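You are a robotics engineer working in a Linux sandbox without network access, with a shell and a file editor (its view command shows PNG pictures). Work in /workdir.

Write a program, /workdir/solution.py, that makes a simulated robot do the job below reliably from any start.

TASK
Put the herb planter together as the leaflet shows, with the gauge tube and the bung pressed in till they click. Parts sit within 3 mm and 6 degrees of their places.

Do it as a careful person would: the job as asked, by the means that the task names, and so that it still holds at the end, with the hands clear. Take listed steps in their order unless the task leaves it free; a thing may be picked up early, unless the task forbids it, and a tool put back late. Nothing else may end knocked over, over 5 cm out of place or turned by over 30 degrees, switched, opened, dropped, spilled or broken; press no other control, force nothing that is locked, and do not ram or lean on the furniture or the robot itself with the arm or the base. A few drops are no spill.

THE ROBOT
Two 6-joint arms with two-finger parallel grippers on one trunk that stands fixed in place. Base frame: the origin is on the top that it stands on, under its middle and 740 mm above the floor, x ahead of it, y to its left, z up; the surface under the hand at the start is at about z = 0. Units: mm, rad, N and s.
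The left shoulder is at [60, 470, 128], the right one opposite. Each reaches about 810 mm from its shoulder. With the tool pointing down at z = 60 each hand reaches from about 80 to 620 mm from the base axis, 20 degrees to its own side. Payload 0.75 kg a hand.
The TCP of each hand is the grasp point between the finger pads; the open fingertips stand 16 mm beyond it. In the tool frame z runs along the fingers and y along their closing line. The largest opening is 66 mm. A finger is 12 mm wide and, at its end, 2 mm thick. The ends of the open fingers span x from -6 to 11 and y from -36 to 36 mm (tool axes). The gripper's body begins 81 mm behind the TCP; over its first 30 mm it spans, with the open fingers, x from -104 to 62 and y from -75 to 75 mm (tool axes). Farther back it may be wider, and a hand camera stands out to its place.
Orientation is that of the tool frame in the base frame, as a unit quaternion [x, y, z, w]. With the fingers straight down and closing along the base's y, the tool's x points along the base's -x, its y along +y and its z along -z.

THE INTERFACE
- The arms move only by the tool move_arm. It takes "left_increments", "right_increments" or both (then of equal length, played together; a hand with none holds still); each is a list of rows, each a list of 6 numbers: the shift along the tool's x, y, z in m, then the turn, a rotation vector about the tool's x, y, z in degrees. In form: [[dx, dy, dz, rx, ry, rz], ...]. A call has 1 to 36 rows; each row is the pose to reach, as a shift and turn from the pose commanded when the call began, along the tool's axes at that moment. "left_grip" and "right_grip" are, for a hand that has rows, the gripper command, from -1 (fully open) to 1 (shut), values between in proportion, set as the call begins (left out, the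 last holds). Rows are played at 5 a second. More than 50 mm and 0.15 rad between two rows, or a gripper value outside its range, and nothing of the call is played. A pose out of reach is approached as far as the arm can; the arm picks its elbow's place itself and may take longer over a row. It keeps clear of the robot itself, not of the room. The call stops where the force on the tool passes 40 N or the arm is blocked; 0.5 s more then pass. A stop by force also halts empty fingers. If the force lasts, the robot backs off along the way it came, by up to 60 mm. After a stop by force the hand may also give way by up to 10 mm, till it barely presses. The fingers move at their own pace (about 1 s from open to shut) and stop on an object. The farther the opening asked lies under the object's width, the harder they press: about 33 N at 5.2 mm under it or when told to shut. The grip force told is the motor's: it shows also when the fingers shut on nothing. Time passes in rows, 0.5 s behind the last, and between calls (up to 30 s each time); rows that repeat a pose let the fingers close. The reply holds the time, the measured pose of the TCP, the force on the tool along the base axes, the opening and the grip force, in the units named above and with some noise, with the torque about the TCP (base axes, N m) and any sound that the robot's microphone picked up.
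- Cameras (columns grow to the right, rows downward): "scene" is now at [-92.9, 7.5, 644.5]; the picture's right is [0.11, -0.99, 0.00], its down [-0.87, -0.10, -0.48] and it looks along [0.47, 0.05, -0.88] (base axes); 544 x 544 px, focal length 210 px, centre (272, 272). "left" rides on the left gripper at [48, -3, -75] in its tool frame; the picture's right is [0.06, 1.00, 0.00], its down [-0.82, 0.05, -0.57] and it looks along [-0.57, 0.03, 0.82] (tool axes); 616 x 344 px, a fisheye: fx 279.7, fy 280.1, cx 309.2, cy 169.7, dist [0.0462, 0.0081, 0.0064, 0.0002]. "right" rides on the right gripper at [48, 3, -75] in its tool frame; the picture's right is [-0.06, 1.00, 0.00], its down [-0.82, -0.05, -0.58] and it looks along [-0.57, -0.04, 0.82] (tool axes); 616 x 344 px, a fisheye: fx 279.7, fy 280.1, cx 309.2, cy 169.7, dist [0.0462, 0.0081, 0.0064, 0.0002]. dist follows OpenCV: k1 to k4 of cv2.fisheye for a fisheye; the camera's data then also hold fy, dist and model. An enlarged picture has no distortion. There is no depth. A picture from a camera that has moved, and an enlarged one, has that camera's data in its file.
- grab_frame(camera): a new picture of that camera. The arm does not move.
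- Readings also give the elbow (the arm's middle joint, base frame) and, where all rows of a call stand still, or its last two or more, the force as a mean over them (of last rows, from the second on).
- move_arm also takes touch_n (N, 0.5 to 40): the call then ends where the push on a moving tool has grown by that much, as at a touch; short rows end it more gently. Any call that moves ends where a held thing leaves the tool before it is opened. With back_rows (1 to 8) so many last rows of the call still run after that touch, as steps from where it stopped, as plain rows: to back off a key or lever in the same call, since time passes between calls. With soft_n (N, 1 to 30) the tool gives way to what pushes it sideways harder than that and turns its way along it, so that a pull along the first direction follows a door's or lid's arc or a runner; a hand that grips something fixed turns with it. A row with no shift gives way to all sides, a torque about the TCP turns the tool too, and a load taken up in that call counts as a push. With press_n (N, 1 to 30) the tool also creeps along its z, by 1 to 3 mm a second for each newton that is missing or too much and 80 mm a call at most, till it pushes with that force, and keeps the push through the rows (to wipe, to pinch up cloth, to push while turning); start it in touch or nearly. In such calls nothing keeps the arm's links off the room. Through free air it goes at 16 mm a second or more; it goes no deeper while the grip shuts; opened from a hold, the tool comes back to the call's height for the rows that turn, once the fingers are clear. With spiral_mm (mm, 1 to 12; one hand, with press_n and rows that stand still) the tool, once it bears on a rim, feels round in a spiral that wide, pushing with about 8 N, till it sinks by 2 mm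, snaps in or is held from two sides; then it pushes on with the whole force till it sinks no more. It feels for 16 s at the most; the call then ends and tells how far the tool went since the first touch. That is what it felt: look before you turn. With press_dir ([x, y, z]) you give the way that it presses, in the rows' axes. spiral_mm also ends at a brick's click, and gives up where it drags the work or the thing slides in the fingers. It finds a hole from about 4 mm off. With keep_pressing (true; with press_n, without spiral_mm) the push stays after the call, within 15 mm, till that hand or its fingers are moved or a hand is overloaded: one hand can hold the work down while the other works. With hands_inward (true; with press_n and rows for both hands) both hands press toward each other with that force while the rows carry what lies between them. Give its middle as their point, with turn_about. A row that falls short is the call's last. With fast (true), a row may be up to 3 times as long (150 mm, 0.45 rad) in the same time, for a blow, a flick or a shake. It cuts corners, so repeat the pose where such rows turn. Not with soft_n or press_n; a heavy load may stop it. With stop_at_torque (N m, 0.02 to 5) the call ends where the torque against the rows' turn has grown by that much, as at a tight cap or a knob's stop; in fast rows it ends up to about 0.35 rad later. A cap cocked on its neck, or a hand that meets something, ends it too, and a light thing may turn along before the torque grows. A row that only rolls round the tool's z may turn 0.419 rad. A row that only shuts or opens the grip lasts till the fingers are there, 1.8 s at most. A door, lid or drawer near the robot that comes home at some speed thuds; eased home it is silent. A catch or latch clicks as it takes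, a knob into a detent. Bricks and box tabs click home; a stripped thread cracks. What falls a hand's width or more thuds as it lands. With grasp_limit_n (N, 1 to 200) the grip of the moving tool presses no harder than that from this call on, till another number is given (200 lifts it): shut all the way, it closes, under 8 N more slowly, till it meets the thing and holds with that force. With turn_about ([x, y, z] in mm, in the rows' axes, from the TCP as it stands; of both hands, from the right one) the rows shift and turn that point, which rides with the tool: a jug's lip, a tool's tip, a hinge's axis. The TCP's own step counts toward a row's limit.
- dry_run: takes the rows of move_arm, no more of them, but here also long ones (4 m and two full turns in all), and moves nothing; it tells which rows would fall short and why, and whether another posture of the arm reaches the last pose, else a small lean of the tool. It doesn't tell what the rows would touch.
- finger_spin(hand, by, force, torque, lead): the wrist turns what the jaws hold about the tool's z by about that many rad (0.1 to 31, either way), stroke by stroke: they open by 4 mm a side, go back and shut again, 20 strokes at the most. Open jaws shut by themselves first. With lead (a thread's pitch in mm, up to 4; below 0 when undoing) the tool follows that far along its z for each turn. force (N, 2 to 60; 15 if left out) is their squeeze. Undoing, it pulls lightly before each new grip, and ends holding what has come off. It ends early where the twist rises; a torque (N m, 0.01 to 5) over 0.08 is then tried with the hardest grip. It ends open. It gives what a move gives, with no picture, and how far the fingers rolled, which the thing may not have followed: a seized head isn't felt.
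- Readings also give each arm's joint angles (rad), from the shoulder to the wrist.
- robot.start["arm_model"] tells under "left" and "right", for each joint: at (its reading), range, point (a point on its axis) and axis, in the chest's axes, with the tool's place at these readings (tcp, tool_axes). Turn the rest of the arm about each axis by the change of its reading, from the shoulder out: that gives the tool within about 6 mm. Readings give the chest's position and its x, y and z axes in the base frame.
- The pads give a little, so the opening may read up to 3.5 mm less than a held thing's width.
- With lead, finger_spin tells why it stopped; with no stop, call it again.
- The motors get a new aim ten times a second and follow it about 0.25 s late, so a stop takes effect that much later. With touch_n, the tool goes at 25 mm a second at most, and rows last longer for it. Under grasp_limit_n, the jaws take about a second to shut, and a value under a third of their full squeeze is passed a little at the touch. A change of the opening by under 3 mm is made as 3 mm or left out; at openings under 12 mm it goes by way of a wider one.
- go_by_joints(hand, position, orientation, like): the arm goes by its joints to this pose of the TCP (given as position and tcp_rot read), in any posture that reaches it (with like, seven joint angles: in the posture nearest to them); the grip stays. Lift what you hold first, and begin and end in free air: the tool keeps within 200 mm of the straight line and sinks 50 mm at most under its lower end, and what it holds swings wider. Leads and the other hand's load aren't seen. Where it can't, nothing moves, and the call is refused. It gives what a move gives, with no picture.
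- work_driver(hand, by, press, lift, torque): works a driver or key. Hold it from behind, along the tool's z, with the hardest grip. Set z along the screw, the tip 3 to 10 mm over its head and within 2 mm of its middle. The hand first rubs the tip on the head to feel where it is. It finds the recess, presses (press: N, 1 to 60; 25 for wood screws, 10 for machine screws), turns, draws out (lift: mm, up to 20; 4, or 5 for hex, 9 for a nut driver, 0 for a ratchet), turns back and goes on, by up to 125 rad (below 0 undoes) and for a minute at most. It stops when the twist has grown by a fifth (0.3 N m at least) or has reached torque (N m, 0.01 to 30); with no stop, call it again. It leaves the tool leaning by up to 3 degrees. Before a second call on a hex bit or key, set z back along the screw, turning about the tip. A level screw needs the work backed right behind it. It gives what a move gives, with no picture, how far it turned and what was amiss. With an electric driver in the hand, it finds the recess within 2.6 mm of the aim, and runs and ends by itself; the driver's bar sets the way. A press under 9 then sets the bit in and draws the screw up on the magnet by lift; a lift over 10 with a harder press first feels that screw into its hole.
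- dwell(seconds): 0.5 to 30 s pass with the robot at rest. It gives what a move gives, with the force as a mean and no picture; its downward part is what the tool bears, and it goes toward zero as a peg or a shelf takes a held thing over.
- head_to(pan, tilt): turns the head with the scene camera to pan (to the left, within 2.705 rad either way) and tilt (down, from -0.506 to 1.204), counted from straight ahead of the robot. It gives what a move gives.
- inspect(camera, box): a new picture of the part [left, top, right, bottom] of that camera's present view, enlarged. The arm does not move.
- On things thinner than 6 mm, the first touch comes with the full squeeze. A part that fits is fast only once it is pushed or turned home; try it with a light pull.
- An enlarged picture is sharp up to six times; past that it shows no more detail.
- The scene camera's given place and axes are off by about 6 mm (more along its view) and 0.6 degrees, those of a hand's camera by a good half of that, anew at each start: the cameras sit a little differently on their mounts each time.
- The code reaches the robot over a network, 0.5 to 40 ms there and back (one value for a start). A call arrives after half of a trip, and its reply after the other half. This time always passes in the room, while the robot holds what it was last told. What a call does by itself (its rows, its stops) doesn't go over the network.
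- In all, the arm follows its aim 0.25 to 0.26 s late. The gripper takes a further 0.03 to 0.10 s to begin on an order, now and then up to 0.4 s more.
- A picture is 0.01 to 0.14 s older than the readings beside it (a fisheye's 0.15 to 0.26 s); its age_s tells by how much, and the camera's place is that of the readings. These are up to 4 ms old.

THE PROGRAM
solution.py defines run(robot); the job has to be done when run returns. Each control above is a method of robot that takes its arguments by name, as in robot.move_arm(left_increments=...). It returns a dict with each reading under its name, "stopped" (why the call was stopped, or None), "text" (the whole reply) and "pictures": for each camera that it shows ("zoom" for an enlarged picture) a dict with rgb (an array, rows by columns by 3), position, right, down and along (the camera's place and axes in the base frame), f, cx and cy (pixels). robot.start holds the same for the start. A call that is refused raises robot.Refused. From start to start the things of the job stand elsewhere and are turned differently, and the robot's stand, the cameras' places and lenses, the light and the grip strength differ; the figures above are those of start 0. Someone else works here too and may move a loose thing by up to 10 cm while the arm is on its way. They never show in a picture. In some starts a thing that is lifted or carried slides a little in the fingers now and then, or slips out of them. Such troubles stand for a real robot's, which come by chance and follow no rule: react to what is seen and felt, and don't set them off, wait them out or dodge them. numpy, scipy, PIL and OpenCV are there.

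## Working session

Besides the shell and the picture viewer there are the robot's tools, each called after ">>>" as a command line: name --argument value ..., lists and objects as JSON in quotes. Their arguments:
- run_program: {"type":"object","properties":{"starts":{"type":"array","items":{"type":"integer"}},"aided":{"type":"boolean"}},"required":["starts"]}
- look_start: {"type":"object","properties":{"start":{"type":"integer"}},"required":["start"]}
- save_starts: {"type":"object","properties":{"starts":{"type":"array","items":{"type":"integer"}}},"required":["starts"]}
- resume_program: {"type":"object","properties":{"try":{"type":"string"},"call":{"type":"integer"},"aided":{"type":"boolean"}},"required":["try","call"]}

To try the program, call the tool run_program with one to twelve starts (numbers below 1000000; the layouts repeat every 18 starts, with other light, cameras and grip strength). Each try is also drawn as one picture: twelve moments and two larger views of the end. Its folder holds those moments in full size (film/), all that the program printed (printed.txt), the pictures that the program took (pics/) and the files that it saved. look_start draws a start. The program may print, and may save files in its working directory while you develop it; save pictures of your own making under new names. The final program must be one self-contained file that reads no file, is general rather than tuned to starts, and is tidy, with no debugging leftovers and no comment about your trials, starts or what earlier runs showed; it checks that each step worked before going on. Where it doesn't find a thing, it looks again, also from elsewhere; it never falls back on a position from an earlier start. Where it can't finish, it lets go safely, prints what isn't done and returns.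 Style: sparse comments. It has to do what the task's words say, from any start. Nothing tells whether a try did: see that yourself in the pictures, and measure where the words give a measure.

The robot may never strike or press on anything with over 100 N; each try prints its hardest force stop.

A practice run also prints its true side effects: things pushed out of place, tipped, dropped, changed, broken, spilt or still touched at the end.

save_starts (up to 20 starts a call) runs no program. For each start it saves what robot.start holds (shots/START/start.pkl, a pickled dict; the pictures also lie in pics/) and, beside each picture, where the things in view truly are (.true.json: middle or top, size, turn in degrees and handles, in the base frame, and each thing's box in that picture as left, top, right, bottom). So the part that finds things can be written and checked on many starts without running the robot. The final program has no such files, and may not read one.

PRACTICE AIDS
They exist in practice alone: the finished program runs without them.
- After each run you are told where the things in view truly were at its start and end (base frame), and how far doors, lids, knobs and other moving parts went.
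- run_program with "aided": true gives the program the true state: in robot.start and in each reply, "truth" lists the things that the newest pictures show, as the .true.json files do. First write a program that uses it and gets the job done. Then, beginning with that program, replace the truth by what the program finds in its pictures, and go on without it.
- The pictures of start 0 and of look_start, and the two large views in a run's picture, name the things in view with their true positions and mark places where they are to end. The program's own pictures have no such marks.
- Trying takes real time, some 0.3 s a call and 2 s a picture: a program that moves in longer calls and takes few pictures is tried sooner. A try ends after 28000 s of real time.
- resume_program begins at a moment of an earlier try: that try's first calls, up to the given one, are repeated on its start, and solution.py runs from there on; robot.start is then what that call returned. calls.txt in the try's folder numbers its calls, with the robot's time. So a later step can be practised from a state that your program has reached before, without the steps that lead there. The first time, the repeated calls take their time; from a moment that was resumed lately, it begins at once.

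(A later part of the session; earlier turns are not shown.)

```bash
cd /workdir; cat dev/a_core.py
```

```text
"""Assemble the herb planter: float, deck, gauge tube, bung, then the three seedlings."""
import copy
import re
from collections import Counter, namedtuple
from contextlib import suppress
from functools import cache
from itertools import product

import cv2
import numpy as np
from scipy.spatial import ConvexHull
from scipy.spatial.transform import Rotation

UP = np.array([0.0, 0.0, 1.0])
inv = np.linalg.inv
norm = np.linalg.norm


class Trouble(Exception):
    """A step went wrong; the job goes on from a fresh look."""


# ---------------------------------------------------------------- geometry

def unit(v):
    return v / (norm(v, axis=-1, keepdims=True) + 1e-12)


def spin(axis, angle):
    """Homogeneous turns about x, y or z (axis 0, 1, 2)."""
    angle = np.asarray(angle, float)
    i, j = (axis + 1) % 3, (axis + 2) % 3
    T = np.zeros(angle.shape + (4, 4))
    T[..., axis, axis] = T[..., 3, 3] = 1
    T[..., i, i] = T[..., j, j] = np.cos(angle)
    T[..., j, i] = np.sin(angle)
    T[..., i, j] = -T[..., j, i]
    return T


def shift(v):
    v = np.asarray(v, float)
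    T = np.zeros(v.shape[:-1] + (4, 4)) + np.eye(4)
    T[..., :3, 3] = v
    return T


def pose(R, p):
    T = shift(p)
    T[:3, :3] = R
    return T


def twist(x):
    return pose(cv2.Rodrigues(np.array(x[3:], float))[0], x[:3])


def untwist(T):
    return np.r_[T[:3, 3], Rotation.from_matrix(T[:3, :3]).as_rotvec()]


def flat(x, y, yaw, z=0.0):
    return shift([x, y, z]) @ spin(2, yaw)


def carry(T, points):
    return points @ np.swapaxes(T[..., :3, :3], -1, -2) + T[..., None, :3, 3]


def spot(T, point):
    return T[:3, :3] @ point + T[:3, 3]


def yaw_of(T):
    return np.arctan2(T[1, 0], T[0, 0])


def tilt_of(T):
    return np.degrees(np.arccos(np.clip(T[..., 2, 2], -1, 1)))


def lathe(profile, centre=(0, 0), sides=48):
    a = np.arange(sides) * 2 * np.pi / sides
    return np.vstack([np.c_[centre[0] + r * np.cos(a), centre[1] + r * np.sin(a), np.full(sides, z)]
                      for r, z in profile])


def slab(half_x, half_y, radius, heights, sides=24):
    a = (np.arange(sides) + 0.5) * 2 * np.pi / sides
    x = np.sign(np.cos(a)) * (half_x - radius) + radius * np.cos(a) / np.cos(a[0])
    y = np.sign(np.sin(a)) * (half_y - radius) + radius * np.sin(a) / np.cos(a[0])
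    return np.vstack([np.c_[x, y, np.full(sides, z)] for z in heights])


def box(xs, ys, zs):
    return np.array([[x, y, z] for x in xs for y in ys for z in zs], float)


def planes(points):
    return np.unique(ConvexHull(points).equations.round(4), axis=0)


# ---------------------------------------------------------------- shapes

class Shape:
    """Convex blocks that take up room, and convex faces (material, points) that show in pictures."""

    def __init__(self, blocks, faces=(), profile=None):
        self.blocks = [planes(b) for b in blocks]
        self.faces = list(faces)
        self.profile = profile
        corners = np.vstack(blocks)
        self.low, self.high = corners.min(0), corners.max(0)
        self.middle = (self.low + self.high) / 2
        self.balls = None
        if profile:
            rings = [(np.interp(z, *np.transpose(p)[::-1]), z) for _, p in profile
                     for z in np.linspace(p[0][1], p[-1][1], 2 + int(p[-1][1] - p[0][1]) // 15)]
            self.balls = np.c_[lathe(rings, sides=8), np.zeros(8 * len(rings))]

    def distance(self, points, limit):
        out = np.full(len(points), float(limit), np.float32)
        near = np.flatnonzero(((points > self.low - limit) & (points < self.high + limit)).all(1))
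        for block in self.blocks if len(near) else ():
            gaps = block[:, :3].astype(np.float32) @ points[near].T + block[:, 3:].astype(np.float32)
            out[near] = np.minimum(out[near], gaps.max(0))
        return out

    def hides(self, points, eye, margin, own=-1):
        """Which points lie behind a block other than their own."""
        hidden = np.zeros(len(points), bool)
        for index, block in enumerate(self.blocks):
            start = points @ block[:, :3].T + block[:, 3] - margin
            end = block[:, :3] @ eye + block[:, 3] - margin
            cut = start / np.where(abs(start - end) < 1e-9, 1e-9, start - end)
            enter = np.where(start > 0, np.where(end > 0, 2, cut), 0).max(1)
            leave = np.where((start <= 0) & (end > 0), cut, 1).min(1)
            hidden |= (enter < leave) & (own != index)
        return hidden


def turned(*profile):
    return Shape([lathe(p, sides=16) for _, p in profile], [(m, lathe(p)) for m, p in profile], profile)


def pot(colour):
    shape = turned((colour, [(18, 0), (23.2, 40)]), (colour, [(27, 40), (27, 52.2)]),
                   ("leaf", [(12, 52.2), (18, 70), (16, 90)]))
    shape.faces += (colour, lathe([(27, 52.2)])), ("hole", lathe([(23.8, 52.2)]))
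    return shape


def board(half_x, half_y):
    return Shape([slab(half_x, half_y, 10, (0, 18), 8)], [("wood", slab(half_x, half_y, 10, z)) for z in ([18], [0, 18])])


def fingers(opening):
    """The two jaws in the tool frame."""
    def jaw(side, sections):
        return np.vstack([box(xs, [side * (opening / 2 + t) for t in ts], [z]) for z, xs, ts in sections])
    tips = [(16, (-1.7, 8.4), (0, 2)), (-25, (-8.5, 15.5), (0, 22))]
    roots = [tips[1], (-50, (-16, 34), (0, 34)), (-80, (-20, 34), (0, 34))]
    return Shape([jaw(side, part) for side in (-1, 1) for part in (tips, roots)])


POTS = ("cress", "chive", "basil")
PLUGS = ("tube", "bung")
PARTS = ("float",) + PLUGS + POTS
DECK_TOP, DECK_SEAT = 13.0, 53.1
HOLES = {"tube": (105, 20, 11.05), "bung": (105, -22, 9.05),
         "cress": (38, 0, 23.3), "chive": (-27, 0, 23.3), "basil": (-92, 0, 23.3)}
# Where the foot of each part belongs, in the tank's frame.
SEATS = {"deck": (0, 0, DECK_SEAT), "float": (105, 20, 4), "tube": (105, 20, 58), "bung": (105, -22, 57),
         "cress": (38, 0, 26.1), "chive": (-27, 0, 26.1), "basil": (-92, 0, 26.1)}
WELL = [(16.3, 4), (16.3, 25.5)]
SHAPES = {
    "tank": Shape([box((-135, 135), sorted((s * 44, s * 47.5)), (0, 60)) for s in (-1, 1)]
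                  + [box(sorted((s * 131.5, s * 135)), (-47.5, 47.5), (0, 60)) for s in (-1, 1)]
                  + [box((-135, 135), (-47.5, 47.5), (0, 4)), lathe(WELL, SEATS["float"], 16)],
                  [("white", slab(135, 47.4, 8.2, (3.7, 59.6))), ("well", lathe(WELL[1:], SEATS["float"])),
                   ("hole", lathe([(14.15, 25.5)], SEATS["float"]))]),
    "deck": Shape([slab(135, 47.5, 8.5, (0, DECK_TOP), 8)],
                  [("deck", slab(135, 47.5, 8.5, [DECK_TOP]))]
                  + [("hole", lathe([(r, DECK_TOP)], (x, y))) for x, y, r in HOLES.values()]),
    "float": turned(("white", [(11, 0), (12.45, 2.2), (12.45, 28.8), (11, 30.4)]), ("red", [(2.4, 30.4), (2.4, 72.2)]),
                    ("red", [(5.9, 72.2), (5.9, 84), (3.2, 89)])),
    "tube": turned(("glass", [(9.2, 0), (11, 2), (11, 8.2)]), ("white", [(14.4, 8.2), (14.4, 13.2)]),
                   ("glass", [(11, 13.2), (11, 60.2)]), ("white", [(11.1, 60.2), (11.1, 63.7), (10, 65.1)])),
    "bung": turned(("green", [(7.5, 0), (8.9, 2), (8.9, 9.1)]), ("green", [(12.4, 9.1), (12.4, 21.7), (11.1, 22.9)])),
    "cress": pot("yellow"), "chive": pot("blue"), "basil": pot("orange"),
    "gauge board": board(37.5, 100), "seedling board": board(42.5, 115),
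    "leaflet": Shape([np.r_[box((-210, 210), (-97, 97), [0]), box((-210, 210), (-1, 1), [265])]],
                     [("white", np.r_[box((-210, 210), [-96], [1]), box((-210, 210), [0], [265])])]),
    "clutter": Shape([box((0, 560), (-400, 400), (0, 90))]),
    "stand": Shape([lathe([(52, 0), (52, 15)], sides=12),
                    np.r_[lathe([(26, 0)], sides=8), lathe([(26, 560)], (-90, 0), 8)]]),
    "shoulders": Shape([lathe([(113, 0), (113, 84)], (60, s * 470), 16) for s in (-1, 1)]),
}


def hand_balls(opening):
    """Balls (x, y, z, radius) in the tool frame: on the fingertips, the fingers, then the body, camera and bracket."""
    balls = []
    for z in (16, 12, 7, 2, -4, -10, -17, -25, -33, -41, -50, -64):
        left, right, thick = (np.interp(-z, (-16, 25, 50), row) for row in ((-1.7, -8.5, -16), (8.4, 15.5, 34), (2, 22, 34)))
        corners = [(x, y) for x in (left, right) for y in (0, thick)] + [((left + right) / 2, thick)]
        balls += [(x, s * (opening / 2 + y), z, (16 - z) / 40) for s in (-1, 1) for x, y in corners]
    balls += [(x, y, -94, 19) for x in (-10, 14) for y in np.linspace(-62, 62, 7)]
    balls += [(52, 0, -80, 17), (32, 0, -88, 14), (-30, 0, -115, 24), (-52, 0, -120, 22)]
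    balls += [(x, y, z, 16) for x, z in ((-101, -101), (-109, -116), (-82, -112), (-78, -130), (-94, -126))
              for y in (-14, 14)]
    balls += [(0, 0, z, 40) for z in (-130, -165, -200)]
    return np.array(balls, float)


TIPS, FINGERS, BODY = slice(0, 20), slice(20, 120), slice(120, None)


def clearance(world, poses, balls, limit=30.0, table=True):
    """The least gap between the balls, carried to each pose, and the things of the world."""
    points = carry(poses, balls[..., :3]).astype(np.float32)
    radius = np.broadcast_to(balls[..., 3], points.shape[:-1])
    gap = (points[..., 2] - radius).min(-1) if table else np.full(points.shape[:-2], limit)
    every, span = points.reshape(-1, 3), limit + radius.max()
    corners = box(*zip(every.min(0), every.max(0)))
    for name, T in world.items():
        shape, bounds = SHAPES[name], carry(inv(T), corners)
        if (bounds.min(0) < shape.high + span).all() and (bounds.max(0) > shape.low - span).all():
            far = shape.distance(carry(inv(T).astype(np.float32), every), span).reshape(radius.shape)
            gap = np.minimum(gap, (far - radius).min(-1))
    return np.minimum(gap, limit)


def without(world, *names):
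    return {name: T for name, T in world.items() if name not in names}


# ---------------------------------------------------------------- arms

UPPER_ARM, FOREARM, HAND, KINK = 305.9, 300.0, 199.7, 0.1958
JOINT_LOW = np.array([-3.0, -1.7, 0.42, -2.4, 0.3, -2.93])
JOINT_HIGH = np.array([3.0, 1.17, 3.0, 2.4, 2.14, 2.93])
LEVER = np.array([450, 450, 350, 200, 200, 100])
STIFFNESS = np.array([350, 350, 380, 87, 87, 87]) * 1000.0
FRICTION = np.array([[-3, -13, -8, -5, -6, -4], [3, 9, 6, 5, 6, 4]]) / 1000
# How far an arm may differ from its model: base shift and tilt, joint zeros, then the camera on its mount.
ARM_SPREAD = [5, 2, 1, 0.004, 0.004, 0.01, 0.006, 0.006, 0.033, 0.03, 0.04, 3, 3, 3, 0.005, 0.005, 0.005]
WIDEST, PAD = 66.0, 3.4


class Arm:
    """Joint values are as the motors read them; poses are where the tool truly is."""

    def __init__(self, robot, name):
        self.robot, self.name = robot, name
        start = robot.start
        self.shoulder = np.add(start["chest position"], start["arm_model"][name]["point"][1])
        self.side = np.sign(self.shoulder[1])
        self.lag = FRICTION.copy()
        self.clicks, self.adrift = 0, False
        self.take(start)
        self.aim = self.q.copy()
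        self.bracket = inv(self.read) @ camera_pose(start["pictures"][name])
        self.bracket[:3, 3] = 48, -3 * self.side, -75
        self.correct(np.zeros(len(ARM_SPREAD)))
        self.rest = self.joints(flat(290, 480 * self.side, 0, 270) @ spin(1, np.pi - 0.15))

    def correct(self, error):
        self.base = shift(self.shoulder) @ twist([*error[:5], 0]) @ shift(-self.shoulder)
        self.offset, self.mount = error[5:11], self.bracket @ twist(error[11:])

    def take(self, reply):
        self.read = pose(Rotation.from_quat(reply[self.name + "_tcp_rot"]).as_matrix(), reply[self.name + "_position"])
        self.q = self.solve(self.read)
        self.opening = reply[self.name + "_width"]
        self.force = np.array(reply[self.name + "_contact_force"])

    def links(self, q):
        """Wrist and tool frames of the ideal arm."""
        base = shift(self.shoulder) @ spin(2, q[..., 0])
        elbow = base @ spin(1, q[..., 1] + KINK) @ shift(UPPER_ARM * UP)
        wrist = elbow @ spin(1, q[..., 2] - KINK) @ shift(FOREARM * UP)
        return wrist, wrist @ spin(2, q[..., 3]) @ spin(1, q[..., 4]) @ spin(2, q[..., 5]) @ shift(HAND * UP)

    def solve(self, T):
        w = T[..., :3, 3] - HAND * T[..., :3, 2] - self.shoulder
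        r, d = np.hypot(w[..., 0], w[..., 1]), norm(w, axis=-1)
        azimuth = np.arctan2(w[..., 1], w[..., 0])
        bend = np.arccos(np.clip((UPPER_ARM ** 2 + d * d - FOREARM ** 2) / (2 * UPPER_ARM * d), -1, 1))
        upper = np.arctan2(r, w[..., 2]) - bend
        fore = np.arctan2(r - UPPER_ARM * np.sin(upper), w[..., 2] - UPPER_ARM * np.cos(upper))
        M = spin(1, -fore) @ spin(2, -azimuth) @ T
        return np.stack([azimuth, upper - KINK, fore - upper + KINK, np.arctan2(M[..., 1, 2], M[..., 0, 2]),
                         np.arccos(np.clip(M[..., 2, 2], -1, 1)), np.arctan2(M[..., 2, 1], -M[..., 2, 0])], -1)

    def tool(self, q=None):
        return self.base @ self.links((self.q if q is None else q) + self.offset)[1]

    def joints(self, T):
        return self.solve(inv(self.base) @ T) - self.offset

    def slack(self, T):
        q = self.joints(T)
        return np.minimum(q - JOINT_LOW, JOINT_HIGH - q).min(-1)

    def room(self, world, q, balls, limit=30.0):
        """Clearance of the hand, what it holds and the forearm."""
        wrist, tool = (self.base @ T for T in self.links(q + self.offset))
        forearm = np.array([(0, 0, z, 42) for z in (-40, -90, -150, -220, -290)], float)
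        return np.minimum(clearance(world, tool, balls, limit),
                          clearance(without(world, "shoulders"), wrist, forearm, limit))

    def play(self, path, opening=None, **options):
        """Command the joint rows of path."""
        if opening is not None:
            options[self.name + "_grip"] = float(np.clip(1 - 2 * opening / WIDEST, -1, 1))
        for first in range(0, len(path), 36):
            part = np.array(path[first:first + 36])
            steps = [untwist(T) for T in inv(self.links(self.aim)[1]) @ self.links(part)[1]]
            rows = (np.array(steps) * ([0.001] * 3 + [180 / np.pi] * 3)).tolist()
            reply = self.robot.move_arm(**{self.name + "_increments": rows}, **options)
            self.take(reply)
            self.clicks += bool(re.search(r"^heard.*(snap|click)", reply["text"], re.MULTILINE))
            if reply["stopped"] or "out of reach" in reply["text"]:
                self.aim, self.adrift = self.q.copy(), True
                raise Trouble(f"the {self.name} arm: {(reply['stopped'] or 'fell short').splitlines()[0]}")
            self.aim = part[-1]

    def anchor(self):
        """After a stop the commanded pose is known only roughly; in free air, set it anew."""
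        if self.adrift:
            self.adrift, T = False, self.links(self.aim)[1]
            self.take(self.robot.go_by_joints(hand=self.name, position=T[:3, 3].tolist(),
                                              orientation=Rotation.from_matrix(T[:3, :3]).as_quat().tolist()))

    def sweep(self, waypoints, pace=1.0, **options):
        """Go through joint waypoints, easing in and out."""
        points = np.array([self.aim, *waypoints])
        fine = np.vstack([np.linspace(a, b, 30, endpoint=False) for a, b in zip(points, points[1:])] + [points[-1:]])
        T = self.links(fine)[1]
        turn = norm(np.diff(T[:, :3, :3], axis=0), axis=(1, 2)) / np.sqrt(2)
        length = np.r_[0, np.cumsum(np.maximum(norm(np.diff(T[:, :3, 3], axis=0), axis=1) / 44, turn / 0.135) + 1e-9)]
        count = int(np.ceil(length[-1] / pace)) + 3
        speed = np.minimum(1, np.minimum(np.arange(1, count + 1), np.arange(count, 0, -1)) / 2.5)
        marks = np.cumsum(speed) / speed.sum() * length[-1]
        self.play(np.transpose([np.interp(marks, length, column) for column in fine.T]), **options)
        self.lag = FRICTION + 0.7 * (self.lag - FRICTION).mean(0)

    def wait(self, rows=2, **options):
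        self.play([self.aim] * rows, **options)

    def allowance(self, way):
        return self.lag.mean(0) + way * (self.lag[1] - self.lag[0]) / 2

    def step(self, T, push=0.0):
        """A short move to T that allows for the joints' friction, pushing down with push (N) on top."""
        goal = self.joints(T)
        rise = (self.tool(goal + 1e-4 * np.eye(6))[:, 2, 3] - T[2, 3]) / 1e-4
        load = -push * rise / STIFFNESS
        way = np.clip((goal + load - self.q) * LEVER / 0.6, -1, 1)
        aim = goal + load + self.allowance(way)
        rows = int(max(norm((goal - self.q) * LEVER) / 8, abs(aim - self.aim).max() / 0.05)) + 1
        self.play(np.linspace(self.aim, aim, rows + 1)[1:])
        return goal, way

    def learn(self, goal, way):
        """Correct the friction allowance by what a free step missed."""
        self.lag += 0.7 * (goal - self.q) * np.array([-way, way]).clip(0)
        self.lag = np.clip(self.lag, FRICTION - 0.02, FRICTION + 0.02)

    def miss(self, T):
        error = untwist(inv(T) @ self.tool())
        return np.hypot(norm(error[:3]), 80 * norm(error[3:]))

    def settle(self, T, within=0.7, tries=6):
        for _ in range(tries):
            if self.miss(T) < within:
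                break
            self.learn(*self.step(T))

    def lower(self, T, careful=0.0, limit=7.0):
        """Go straight down to T, over the last careful mm in small steps. Returns the height left where it touched."""
        def height():
            return self.tool()[2, 3] - T[2, 3]
        level, free = height(), None
        while level > 0:
            level = max(0, level - np.clip((level - careful) / 2, 2.5, 14))
            move = self.step(shift(level * UP) @ T)
            if free is not None and self.force[2] - free > limit and height() > level + 0.5:
                self.step(self.tool())
                return height()
            self.learn(*move)
            free = max(self.force[2], 2) if free is None else 0.7 * free + 0.3 * self.force[2]
        return None

    def rise(self, height):
        """Go straight up, as far as the joints allow."""
        line = shift(np.outer(np.r_[3, 8, 16, np.linspace(height, 24, int(height / 8) - 2)[::-1]], UP)) @ self.tool()
        line = line[self.slack(line) > min(0, self.slack(self.tool()) - 0.02)]
        for T in line[:3]:
            self.learn(*self.step(T))
        if len(line) > 3:
            path = self.joints(line[3:])
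            self.play(path + self.allowance(np.clip((path[-1] - self.q) * LEVER / 2, -1, 1)))


def camera_pose(picture):
    u, _, v = np.linalg.svd(np.c_[picture["right"], picture["down"], picture["along"]])
    return pose(u @ v, picture["position"])


def route(arm, world, goal, balls, want=25.0):
    """Joint waypoints to goal that keep the wanted gap, or as much of it as both ends have."""
    start, rng = arm.q, np.random.default_rng(0)
    ends = arm.room(world, np.array([start, goal]), balls, want)
    t = np.linspace(0, 1, 15)[:, None]
    best, best_cost = None, np.inf
    for spread in (0, 0.1, 0.2, 0.35, 0.5):
        count = 60 if spread else 1
        noise = spread * (rng.normal(size=(count, 1, 6)) * [0.5, 0.5, 0.5, 0.3, 0.5, 0.5] + [0, -0.7, 0, 0, 0, 0])
        vias = start + (goal - start) * rng.uniform([0.05, 0.55], [0.45, 0.95], (count, 2))[..., None] + noise
        vias = np.clip(vias, np.minimum(JOINT_LOW, start), np.maximum(JOINT_HIGH, start))
        nodes = [np.tile(start, (count, 1)), vias[:, 0], vias[:, 1], np.tile(goal, (count, 1))]
        paths = np.concatenate([a[:, None] + (b - a)[:, None] * t for a, b in zip(nodes, nodes[1:])], 1)
        gone = np.cumsum(norm(np.diff(paths, axis=1, prepend=paths[:, :1]) * LEVER, axis=2), 1)
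        need = np.minimum(want, np.minimum(ends[0] - 1 + 0.15 * gone, ends[1] - 1 + 0.15 * (gone[:, -1:] - gone)))
        short = (need - arm.room(world, paths, balls, want)).max(1).clip(0)
        cost = 100 * short + gone[:, -1]
        k = cost.argmin()
        if cost[k] < best_cost:
            best, best_cost, lack = [*vias[k], goal], cost[k], short[k]
        if lack < 1:
            break
    if lack > 0.6 * want:
        raise Trouble(f"no free way for the {arm.name} arm")
    return best
```

```bash
cd /workdir; cat dev/b_vision.py
```

```text
# ---------------------------------------------------------------- pictures

OPPONENT = np.array([[1 / 3, 1, 0.5], [1 / 3, -1, 0.5], [1 / 3, 0, -1]], np.float32)
MAT = np.array([128, 136, 118], np.float32)
# Mean, spread and correlations of each material in log brightness, red against green and yellow against blue.
COLOURS = (
    ("mat", (-0.17, -0.069, 0.090), (0.26, 0.022, 0.024), (0.1, -0.3, 0.09)),
    ("mat", (0.0, -0.055, 0.099), (0.08, 0.014, 0.014), (0.0, 0.0, 0.0)),
    ("deck", (0.16, -0.034, -0.012), (0.08, 0.019, 0.026), (0.0, 0.0, 0.3)),
    ("deck", (-0.40, -0.055, -0.010), (0.25, 0.024, 0.030), (0.0, 0.0, 0.08)),
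    ("well", (-0.54, -0.007, 0.100), (0.23, 0.022, 0.032), (0.0, -0.3, 0.53)),
    ("wood", (0.17, 0.129, 0.289), (0.25, 0.054, 0.061), (-0.2, -0.3, 0.83)),
    ("white", (0.47, 0.005, 0.050), (0.10, 0.028, 0.042), (0.0, 0.0, 0.50)),
    ("grey", (0.10, 0.020, 0.115), (0.18, 0.028, 0.040), (-0.1, -0.4, 0.54)),
    ("red", (-0.39, 0.943, 0.570), (0.29, 0.233, 0.130), (-0.4, -0.4, 0.97)),
    ("green", (-0.20, -0.443, 0.195), (0.30, 0.085, 0.050), (0.1, -0.5, -0.27)),
    ("green", (-1.15, -0.380, 0.340), (0.25, 0.130, 0.070), (0.0, 0.0, 0.00)),
    ("yellow", (-0.21, 0.217, 0.830), (0.32, 0.070, 0.106), (-0.4, -0.1, 0.66)),
    ("leaf", (-0.75, -0.424, 0.497), (0.41, 0.135, 0.137), (0.2, 0.2, -0.41)),
    ("soil", (-0.67, 0.133, 0.189), (0.33, 0.035, 0.028), (0.2, 0.0, 0.32)),
    ("blue", (-0.35, -0.233, -0.375), (0.35, 0.055, 0.081), (-0.4, -0.4, 0.85)),
    ("orange", (-0.42, 0.637, 0.697), (0.33, 0.126, 0.079), (-0.4, -0.2, 0.86)),
    ("black", (-1.3, 0.0, 0.03), (0.25, 0.04, 0.06), (0.0, 0.0, 0.3)),
)
# Other colours that may show where a material is, and how much they count.
KIN = {"white": {"grey": 0.75, "well": 0.3}, "glass": {"deck": 1, "white": 0.7, "grey": 0.7, "well": 0.7},
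       "leaf": {"green": 0.5, "soil": 0.5}, "wood": dict.fromkeys(("yellow", "orange", "blue", "leaf", "soil"), 0.5)}


def classify(colour):
    """For each material, how likely (0 to 255) each pixel shows it."""
    level = colour[..., :1] + 15
    tone = np.concatenate([np.log(level / 142), colour[..., 1:] / level], -1)
    density = {"glass": 0}
    for material, mean, spread, (a, b, c) in COLOURS:
        whiten = inv(np.linalg.cholesky(np.array([[1, a, b], [a, 1, c], [b, c, 1]]) * np.outer(spread, spread)))
        miss = cv2.transform(tone, np.c_[whiten, -whiten @ mean])
        fall = cv2.pow(1 + cv2.transform(miss * miss, np.full((1, 3), 0.2)), -4)
        density[material] = density.get(material, 0) + float(np.linalg.det(whiten)) * fall
    total = (sum(density.values()) + 0.05) / 255
    return {material: ((value + sum(k * density[m] for m, k in KIN.get(material, {}).items())) / total).astype(np.uint8)
            for material, value in density.items()}


def sample(image, pixels):
    rows = pixels.reshape(len(pixels), -1, 2).astype(np.float32)
    out = np.concatenate([cv2.remap(image, rows[k:k + 30000], None, cv2.INTER_LINEAR) for k in range(0, len(rows), 30000)])
    return out.reshape(pixels.shape[:-1] + image.shape[2:])


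def shading(pixels, colours, size):
    """The mat's colour all over a picture: a smooth fit to samples that mostly show it."""
    def terms(points):
        u, v = np.moveaxis(2 * points / size - 1, -1, 0)
        return np.stack([np.ones_like(u), u, v, u * u, u * v, v * v], -1)

    rows, logs = terms(pixels), np.log(colours + 1.0)
    miss = logs - np.median(logs, 0)
    for _ in range(6):
        level = miss.mean(1)
        weight = (1 + (level / 0.12) ** 2 + (norm(miss - level[:, None], axis=1) / 0.025) ** 2) ** -2
        fit = np.linalg.solve((rows.T * weight) @ rows + np.diag([0, 1, 1, 2, 2, 2]), (rows.T * weight) @ logs)
        miss = logs - rows @ fit
    grid = np.stack(np.meshgrid(*(np.linspace(0, side, 60) for side in size)), -1)
    return cv2.resize(np.exp(terms(grid) @ fit).astype(np.float32), size)


class Picture:
    """A picture balanced on the mat's colour. jaws is (tool pose in the camera's frame, opening)."""

    def __init__(self, data, pose, world, mat=MAT, jaws=None):
        self.pose = pose
        self.focal = np.array([data["f"], data.get("fy", data["f"])], np.float32)
        self.centre = np.array([data["cx"], data["cy"]], np.float32) - 0.5
        self.bend = data.get("dist")
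        self.rgb, self.doubt = data["rgb"], 0.1
        self.jaws = jaws and (jaws[0], fingers(jaws[1]))
        floor = box(np.arange(-20, 560, 10), np.arange(-560, 560, 10), [0])
        floor = self.project(carry(inv(pose), floor[self.shows(world, floor)]))
        self.mat = mat = np.median(sample(self.rgb, floor), 0) + 1 if len(floor) > 60 else mat
        if not jaws:
            mat = shading(floor, sample(self.rgb, floor), self.rgb.shape[1::-1])
        self.colour = cv2.GaussianBlur((self.rgb * (MAT / mat)).astype(np.float32) @ OPPONENT, (0, 0), 0.8)
        self.odds = classify(self.colour)

    def project(self, points):
        """Pixels of points given in the camera's frame."""
        if self.bend is None:
            scale = 1 / np.maximum(points[..., 2], 1)
        else:
            r = np.hypot(points[..., 0], points[..., 1]) + 1e-6
            angle = np.arctan2(r, points[..., 2])
            scale = angle * np.polyval([*self.bend[::-1], 1], angle * angle) / r
        return self.centre + self.focal * points[..., :2] * scale[..., None]

    def shows(self, world, points, camera=None):
        """Which points of the base frame are in the picture and hidden by nothing."""
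        camera = self.pose if camera is None else camera
        pixels = self.project(carry(inv(camera), points))
        seen = ((pixels > 5) & (pixels < np.array(self.rgb.shape[1::-1]) - 6)).all(1)
        points = points + 3 * unit(camera[:3, 3] - points)
        screens = [(SHAPES[name], T, -0.8) for name, T in world.items() if name != "shoulders"]
        if self.jaws:
            screens.append((self.jaws[1], camera @ self.jaws[0], 1.5))
        for shape, T, margin in screens:
            seen[seen] = ~shape.hides(carry(inv(T), points[seen]), spot(inv(T), camera[:3, 3]), margin)
        return seen

    def silhouette(self, name, T, material):
        """A mask of where a thing at T shows this material."""
        shape, T, mask = SHAPES[name], inv(self.pose) @ T, np.zeros(self.rgb.shape[:2], np.uint8)
        points, _, faces = outline(shape, inv(T)[:3, 3], 2.5)
        pixels = self.project(carry(T, points)).round().astype(np.int32)
        for index in np.unique(faces):
            cv2.fillPoly(mask, [pixels[faces == index]], int(shape.faces[index][0] == material))
        return mask

    def overlap(self, name, T):
        """How well a thing at T covers the pixels of its telling colour, and no others."""
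        mask, odds = self.silhouette(name, T, telling(name)), self.odds[telling(name)]
        common = cv2.sumElems(odds * mask)[0]
        return common / (cv2.sumElems(odds)[0] + 255 * cv2.countNonZero(mask) - common + 1)

    def masked(self, world, names):
        """A copy in which the named things show neither white nor glass."""
        taken = sum((self.silhouette(name, world[name], SHAPES[name].faces[0][0]) for name in set(names) & set(world)), 0)
        free, other = cv2.erode(np.uint8(taken == 0), np.ones((3, 3), np.uint8)), copy.copy(self)
        other.odds = {**self.odds, **{material: self.odds[material] * free for material in ("white", "glass")}}
        return other


def telling(name):
    return {"float": "red", "tube": "white"}.get(name, SHAPES[name].faces[0][0])


def outline(shape, eye, step):
    """Points and directions along the outline of each face as seen from eye, and their faces."""
    points, ways, faces = [], [], []
    for index, (material, corners) in enumerate(shape.faces):
        if material == "leaf":
            continue
        rays = unit(corners - eye)
        axis = unit(rays.mean(0))
        across = unit(np.cross(axis, [0.36, 0.48, 0.8] if abs(axis @ [0.36, 0.48, 0.8]) < 0.9 else [1, 0, 0]))
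        image = rays @ np.c_[across, np.cross(axis, across)] / np.maximum(rays @ axis, 0.05)[:, None]
        ring = corners[cv2.convexHull((1000 * image).astype(np.float32), returnPoints=False)[:, 0]]
        sides = np.roll(ring, -1, 0) - ring
        ends = np.r_[0, np.cumsum(norm(sides, axis=1))]
        count = int(np.clip(ends[-1] / step, 16, 90))
        marks = (np.arange(count) + 0.5) * ends[-1] / count
        k = np.searchsorted(ends, marks) - 1
        points.append(ring[k] + unit(sides[k]) * (marks - ends[k])[:, None])
        ways.append(unit(sides[k]) * (-1 if material == "hole" else 1))
        faces += [index] * count
    return np.vstack(points), np.vstack(ways), np.array(faces)


def trace(picture, camera, world, name, reach):
    """Look for a thing's edges within reach (mm) of where they should be.

    Returns the outline points, how a twist of the thing moves them, how far off (pixels) and how clear each edge is.
    """
    shape, T = SHAPES[name], inv(camera) @ world[name]
    points, ways, faces = outline(shape, inv(T)[:3, 3], 2.5)
    seen = picture.shows(world, carry(world[name], points), camera)
    if shape.profile:
        seen &= (faces >= len(shape.blocks)) | ~shape.hides(points, inv(T)[:3, 3], 0.3, faces)
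    if seen.sum() < 6:
        return None
    points, ways, faces = points[seen], ways[seen], faces[seen]
    local = carry(T, points)
    pixels = picture.project(local)
    slopes = (picture.project(local[:, None] + 0.1 * T[:3, :3].T) - pixels[:, None]) / 0.1
    along = unit(np.einsum("nk,nkj->nj", ways, slopes))
    outward = along[:, ::-1] * [1, -1]
    gain = np.einsum("nkj,nj->nk", slopes, outward)
    width = np.clip(reach * norm(gain, axis=1), 2.5, 70)
    steps = np.arange(-int(width.max()) - 4, int(width.max()) + 5)
    line = pixels[:, None] + steps[:, None] * outward[:, None]
    strip = sum(sample(picture.colour, line + k * along[:, None]) for k in (-1.5, 0, 1.5)) / 3
    slope = norm((strip[:, 4:-2] - strip[:, 2:-4]) * [1, 0.8, 0.8], axis=2)
    alike = np.zeros(strip.shape[:2])
    for index in np.unique(faces):
        material = [material for material, _ in shape.faces[:index + 1] if material != "hole"][-1]
        odds = sample(picture.odds[material], line[faces == index]) / 255
        alike[faces == index] = 0.5 + 0.5 * odds if material == "glass" else np.sqrt(odds)
    faint = 8 * np.sqrt(np.minimum(1, (strip[:, 3:-3, 0] + 10) / 130))
    doubt = 0.45 if picture.jaws and name in FLATS and reach <= 5 else picture.doubt
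    clear = (slope / (slope + faint) * (doubt + (1 - doubt) * alike[:, :-6]) * (1 - 0.5 * alike[:, 6:]))[:, 1:-1]
    steps = steps[4:-4]
    inside = ((line > 3) & (line < np.array(picture.rgb.shape[1::-1]) - 4)).all(2)[:, 4:-4]
    peaks = (slope[:, 1:-1] >= slope[:, :-2]) & (slope[:, 1:-1] > slope[:, 2:]) & (abs(steps) <= width[:, None]) & inside
    clear = clear * peaks
    k = (clear * np.exp(-1.5 * (steps / width[:, None]) ** 2)).argmax(1)
    a, b, c = (slope[np.arange(len(k)), k + j] for j in range(3))
    miss = steps[k] + np.clip(0.5 * (a - c) / np.minimum(a - 2 * b + c, -1e-6), -0.5, 0.5)
    return points, np.c_[gain, np.cross(points, gain)], miss, clear[np.arange(len(k)), k], width, faces


def adjust(pictures, names, model, spread, reaches, start=0.0):
    """Fit x, with the given spread about zero, so that the named things' edges match the pictures.

    model(x) gives the cameras' poses and the world. Returns x and, for each picture and thing, (support, points seen).
    """
    spread = np.asarray(spread, float)
    x = np.zeros(len(spread)) + start
    for reach in reaches:
        cameras, world = model(x)
        nudged = [model(x + 0.01 * row) for row in np.diag(spread)]
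        rows, misses, clears, widths, support = [], [], [], [], {}
        for k, picture in enumerate(pictures):
            for name in names:
                found = trace(picture, cameras[k], world, name, reach)
                support[k, name] = 0, 0
                if found is None:
                    continue
                _, moves, miss, clear, width, _ = found
                change = inv(world[name]) @ cameras[k] @ inv([c[k] for c, _ in nudged]) @ [w[name] for _, w in nudged]
                rates = np.c_[change[:, :3, 3], (change[:, [2, 0, 1], [1, 2, 0]] - change[:, [1, 2, 0], [2, 0, 1]]) / 2] / 0.01
                rows.append(moves @ rates.T)
                misses.append(miss)
                clears.append(clear * min(1, 120 / len(miss)))
                widths.append(width)
                support[k, name] = np.mean(np.minimum(1, clear / 0.35) / (1 + (2.5 * miss / width) ** 4)), len(miss)
        if not rows:
            break
        rows, miss, clear, noise = np.vstack(rows), np.hstack(misses), np.hstack(clears), np.hstack(widths) / 4
        step = np.zeros(len(x))
        for round_ in (2, 1.5, 1, 1):
            weight = clear / noise ** 2 / (1 + ((miss - rows @ step) / (round_ * noise)) ** 2)
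            step = np.linalg.solve((rows.T * weight) @ rows + np.eye(len(x)), rows.T @ (weight * miss) - x / spread)
        x = x + step * spread
    return x, support


def stitch(whole, tiles):
    """One large picture from the scene camera's whole view and enlarged parts of it."""
    data = {"f": 720.0, "cx": 680.0, "cy": 480.0}

    def warp(source, image):
        scale = data["f"] / source["f"]
        matrix = np.c_[scale * np.eye(2), [data[c] - 0.5 - scale * (source[c] - 0.5) for c in ("cx", "cy")]]
        return cv2.warpAffine(image, matrix, (1360, 1100), flags=cv2.INTER_CUBIC)

    base = warp(whole, whole["rgb"].astype(np.float32))
    data["rgb"] = base.copy()
    for tile in tiles:
        part = warp(tile, tile["rgb"].astype(np.float32))
        inner = warp(tile, np.pad(np.ones(np.subtract(tile["rgb"].shape[:2], 8), np.float32), 4)) > 0.9
        data["rgb"][inner] = part[inner] * np.median((base[inner][::50] + 1) / (part[inner][::50] + 1), 0)
    data["rgb"] = data["rgb"].clip(0, 255).astype(np.uint8)
    return data


# ---------------------------------------------------------------- finding things

BOARDS = ("gauge board", "seedling board")
FLATS = ("leaflet", "tank", "deck") + BOARDS
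# The tilts (degrees) at which each part can rest.
POSTURES = {"float": (0, 90), "tube": (0, 92, 180), "bung": (0, 90, 180), **dict.fromkeys(POTS, (0, 77, 90))}


def probes(name):
    """Groups of points (material, points, weight): on the thing its material shows, beside it not."""
    shape = SHAPES[name]
    material, corners = shape.faces[0]
    if name == "leaflet":
        def front(xs, ts):
            return np.array([[x, 96 * t - 96, 265 * t] for x in xs for t in ts])
        return [(material, front(np.linspace(-195, 195, 8), (0.04, 0.2, 0.5)), 1),
                (material, np.r_[front((-225, 225), (0.05, 0.2, 0.35)), front(np.linspace(-190, 190, 6), [-0.06])], -1)]
    if not shape.profile:
        x, y, z = corners.max(0)
        inner = box(np.linspace(6 - x, x - 6, 11), (6 - y, 0, y - 6), [z])
        outer = np.r_[box(np.linspace(-x, x, 6) * 0.9, (-y - 8, y + 8), [z]), box((-x - 8, x + 8), (-y / 2, 0, y / 2), [z])]
        if name == "deck":
            holes = np.array(list(HOLES.values()))
            inner = inner[(norm(inner[:, None, :2] - holes[:, :2], axis=2) > holes[:, 2] + 3).all(1)]
            return [(material, inner, 1), (material, outer, -0.5), (material, holes * [1, 1, 0] + z * UP, -0.5)]
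        well = [(material, lathe([(15.3, 25), (15.3, 20)], SEATS["float"], 12), -0.4)] if name == "tank" else []
        return [(material, inner, 1), (material, outer, -1), *well]
    groups, spots = [], ((0.2, -0.6), (0, 0), (0.2, 0.6)) if name == "bung" else ((0.6, -0.7), (0.9, 0), (0.6, 0.7))
    for material, profile in shape.profile:
        radii, heights = np.transpose(profile)
        zs = np.linspace(heights[0], heights[-1], 2 * int(1 + (heights[-1] - heights[0]) // 16) + 1)[1::2]
        rings = [(np.interp(z, heights, radii), z) for z in zs]
        weight = {"glass": 0.1, "white": 0.4}[material] if name == "tube" else 1 / len(shape.profile)
        if material == "leaf":
            groups.append((material, lathe([(6, z) for z in zs], sides=3), weight))
            continue
        groups.append((material, np.array([[r * c, r * s, z] for r, z in rings for c, s in spots]), weight))
        groups.append((material, np.array([[0, s * (r + 3.5), z] for r, z in rings for s in (-1, 1)]), -0.6 * weight))
    return groups


def facing(picture, name, poses):
    """Round parts turned about their axes so that their x looks at the camera."""
    if name not in PARTS:
        return poses
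    eye = np.einsum("...ij,...i->...j", poses[..., :3, :3], picture.pose[:3, 3] - poses[..., :3, 3])
    return poses @ spin(2, np.arctan2(eye[..., 1], eye[..., 0]))


def colour_scores(picture, name, poses):
    T = (inv(picture.pose) @ facing(picture, name, poses)).astype(np.float32)
    return sum(weight / 255 * sample(picture.odds[material], picture.project(carry(T, points.astype(np.float32)))).mean(1)
               for material, points, weight in probes(name))


def agreement(picture, world, name, T):
    """How well the colours fit what can be seen of a thing at T, 1 at best."""
    world, T, total, most = without(world, name), facing(picture, name, T), 0, 0.05
    for material, points, weight in probes(name):
        points = carry(T, points)
        seen = picture.shows({**world, name: T} if weight < 0 else world, points)
        odds = sample(picture.odds[material], picture.project(carry(inv(picture.pose), points))[None])[0] / 255
        total += weight * np.mean(odds * seen)
        most += max(weight, 0) * seen.mean()
    return max(0, total / most)


def ground(world, xy, margin=0.0):
    """The height of what a thing at xy would rest on."""
    height = np.zeros(len(xy))
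    for name in set(world) & set(FLATS[1:]):
        local = carry(inv(world[name]), np.c_[xy, height])[:, :2]
        top = 4 if name == "tank" else SHAPES[name].high[2]
        over = (abs(local) < SHAPES[name].high[:2] + margin).all(1)
        height = np.maximum(height, over * (world[name][2, 3] + top))
    return height


def heart(name):
    """The middle of a thing without its leaves."""
    return np.array([0, 0, 26.0]) if name in POTS else SHAPES[name].middle


def resting(name, tilt):
    """The pose of a thing that rests at this tilt (degrees) on z = 0, its middle over the origin."""
    T = spin(1, np.radians(tilt)) @ shift(-heart(name))
    solid = np.vstack([corners for material, corners in SHAPES[name].faces if material != "leaf"])
    return shift(-UP * (carry(T, solid)[:, 2].min() if tilt else T[2, 3])) @ T


def guesses(picture, world, name, area, level=0.0):
    """The poses within area (x and y ranges) whose colours fit best, unlike each other. Flat things lie at level."""
    world, step = without(world, name), 8 if name in FLATS else 5 if name in POTS else 2.5
    xy = box(*[np.arange(*limits, step) for limits in area], [0])[:, :2]
    radius = {"leaflet": 100, "bung": 6, "float": 40}.get(name, 30)
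    near = cv2.dilate(cv2.blur(picture.odds[telling(name)], (3, 3)), np.ones((int(
        2 * radius * picture.focal[0] / norm(picture.pose[:3, 3] - [*xy.mean(0), 0])) + 1,) * 2, np.uint8))
    found = []
    for tilt in POSTURES.get(name, [0]):
        places = np.c_[xy, np.full(len(xy), level) if name in FLATS else ground(world, xy, -3 if tilt % 180 else 4)]
        rest = resting(name, tilt)
        tops = places + spot(rest, heart(name)) + 8 * UP
        good = sample(near, picture.project(carry(inv(picture.pose), tops))[:, None])[:, 0] > 110
        places = places[good][picture.shows({k: world[k] for k in ("leaflet", "stand") if k in world}, tops[good])]
        turns = (np.radians(np.arange(-126, -53, 4)) if name == "leaflet" else np.arange(60) * np.pi / 30 if name in FLATS
                 else np.arange(32) * np.pi / 16 if tilt % 180 else [0])
        for turn in turns if len(places) else ():
            poses = shift(places) @ (spin(2, turn) @ rest)
            score = colour_scores(picture, name, poses)
            found += [(score[k], tilt, poses[k]) for k in np.argsort(-score)[:6]]
    found.sort(key=lambda entry: -entry[0])
    sockets = {"tube": [(0, 0, 9.8)], "bung": [(0, 70, 9), (0, -70, 9)]}.get(name, ()) if "gauge board" in world else ()
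    chosen = [(None, world["gauge board"] @ shift(socket)) for socket in sockets]
    ends = box([0], [0], [0, 60]) if name in PARTS else box([-100, 100], [0], [0])
    for score, tilt, T in found:
        alike = [other for lean, other in chosen if lean == tilt]
        if (score > max(0.1, found[0][0] - 0.5) and len(alike) < (2 if tilt % 180 == 0 and name in PARTS else 5)
                and all(norm(carry(T - other, ends), axis=1).max() > 4 * step for other in alike)):
            chosen.append((tilt, T))
    return [T for _, T in chosen]


def refine(pictures, world, name, T, spread, reaches):
    """Move a thing from T so that its edges match. spread is for x, y, z, tilt and turn. Returns (support, pose)."""
    centre = shift(spot(T, heart(name)))

    def model(x):
        return [p.pose for p in pictures], {**world, name: centre @ twist(x) @ inv(centre) @ T}
    x, support = adjust(pictures, [name], model, np.array(spread)[[0, 0, 1, 2, 2, 3]] + 1e-4, reaches)
    shares, counts = np.minimum(list(support.values()), 60).T
    return shares @ counts / (counts.sum() + 8), model(x)[1][name]


def locate(pictures, world, name, starts, rough=True, lift=0.0):
    """The best (score, pose) of a thing that lies near one of the starts, and up to about lift above or below it."""
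    world, best = without(world, name), (0.0, None)
    for T in starts:
        if name in FLATS:
            spread, reaches = (15, lift, lift / 100 * (name == "deck"), 0.1), np.array([20, 14, 9, 6, 4, 3])
        else:
            spread = 5, 0.7 + lift, 0.07 if lift or 30 < tilt_of(T) < 150 else 0.01, 0.2
            reaches = np.array([8, 6, 4, 3, 2, 2]) * (1 if name in POTS else 0.7)
        support, T = refine(pictures, world, name, T, spread, reaches[0 if rough else -3:])
        score = support * np.sqrt(max(agreement(picture, world, name, T) for picture in pictures))
        alone = name not in BOARDS or all(norm((T - world[k])[:2, 3]) > 70 for k in set(world) & set(BOARDS))
        if score > best[0] and alone:
            best = score, T
    return best


def in_fingers(picture, world, name):
    """The (support, pose) of a held thing, which may have slid or swung between the jaws."""
    picture, pads = copy.copy(picture), picture.pose @ picture.jaws[0] @ shift([PAD, 0, 8])
    picture.doubt = 0.45

    def fit(along, down, lean):
        start = np.array([along, 0, down, 0, lean, 0])

        def model(x):
            return [picture.pose], {**world, name: pads @ twist(start + x) @ inv(pads) @ world[name]}

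        spread = (3, 0.3, 3, 0.005, 0.075, 0.005) if lean else (1.5, 0.3, 1.5, 0.005, 0.015, 0.005)
        x, support = adjust([picture], [name], model, spread, (5, 3, 2, 1.5, 1))
        support, T = support[0, name][0], model(x)[1][name]
        trust = (1 - 0.1 * bool(lean) - 0.1 * min(1, abs(lean + x[4]) / 0.2)) * (1 - 0.01 * norm((start + x)[:3]))
        return support * picture.overlap(name, T) * trust, support, T

    slides = (0, 0), (0, 2), (0, 5), (0, 10), (4, 2), (-4, 2), (0, -4)
    return max((fit(*slide, lean) for slide in slides for lean in (0, 0.15, -0.15, 0.35, -0.35, 0.55, -0.55)),
               key=lambda found: found[0])[1:]
```

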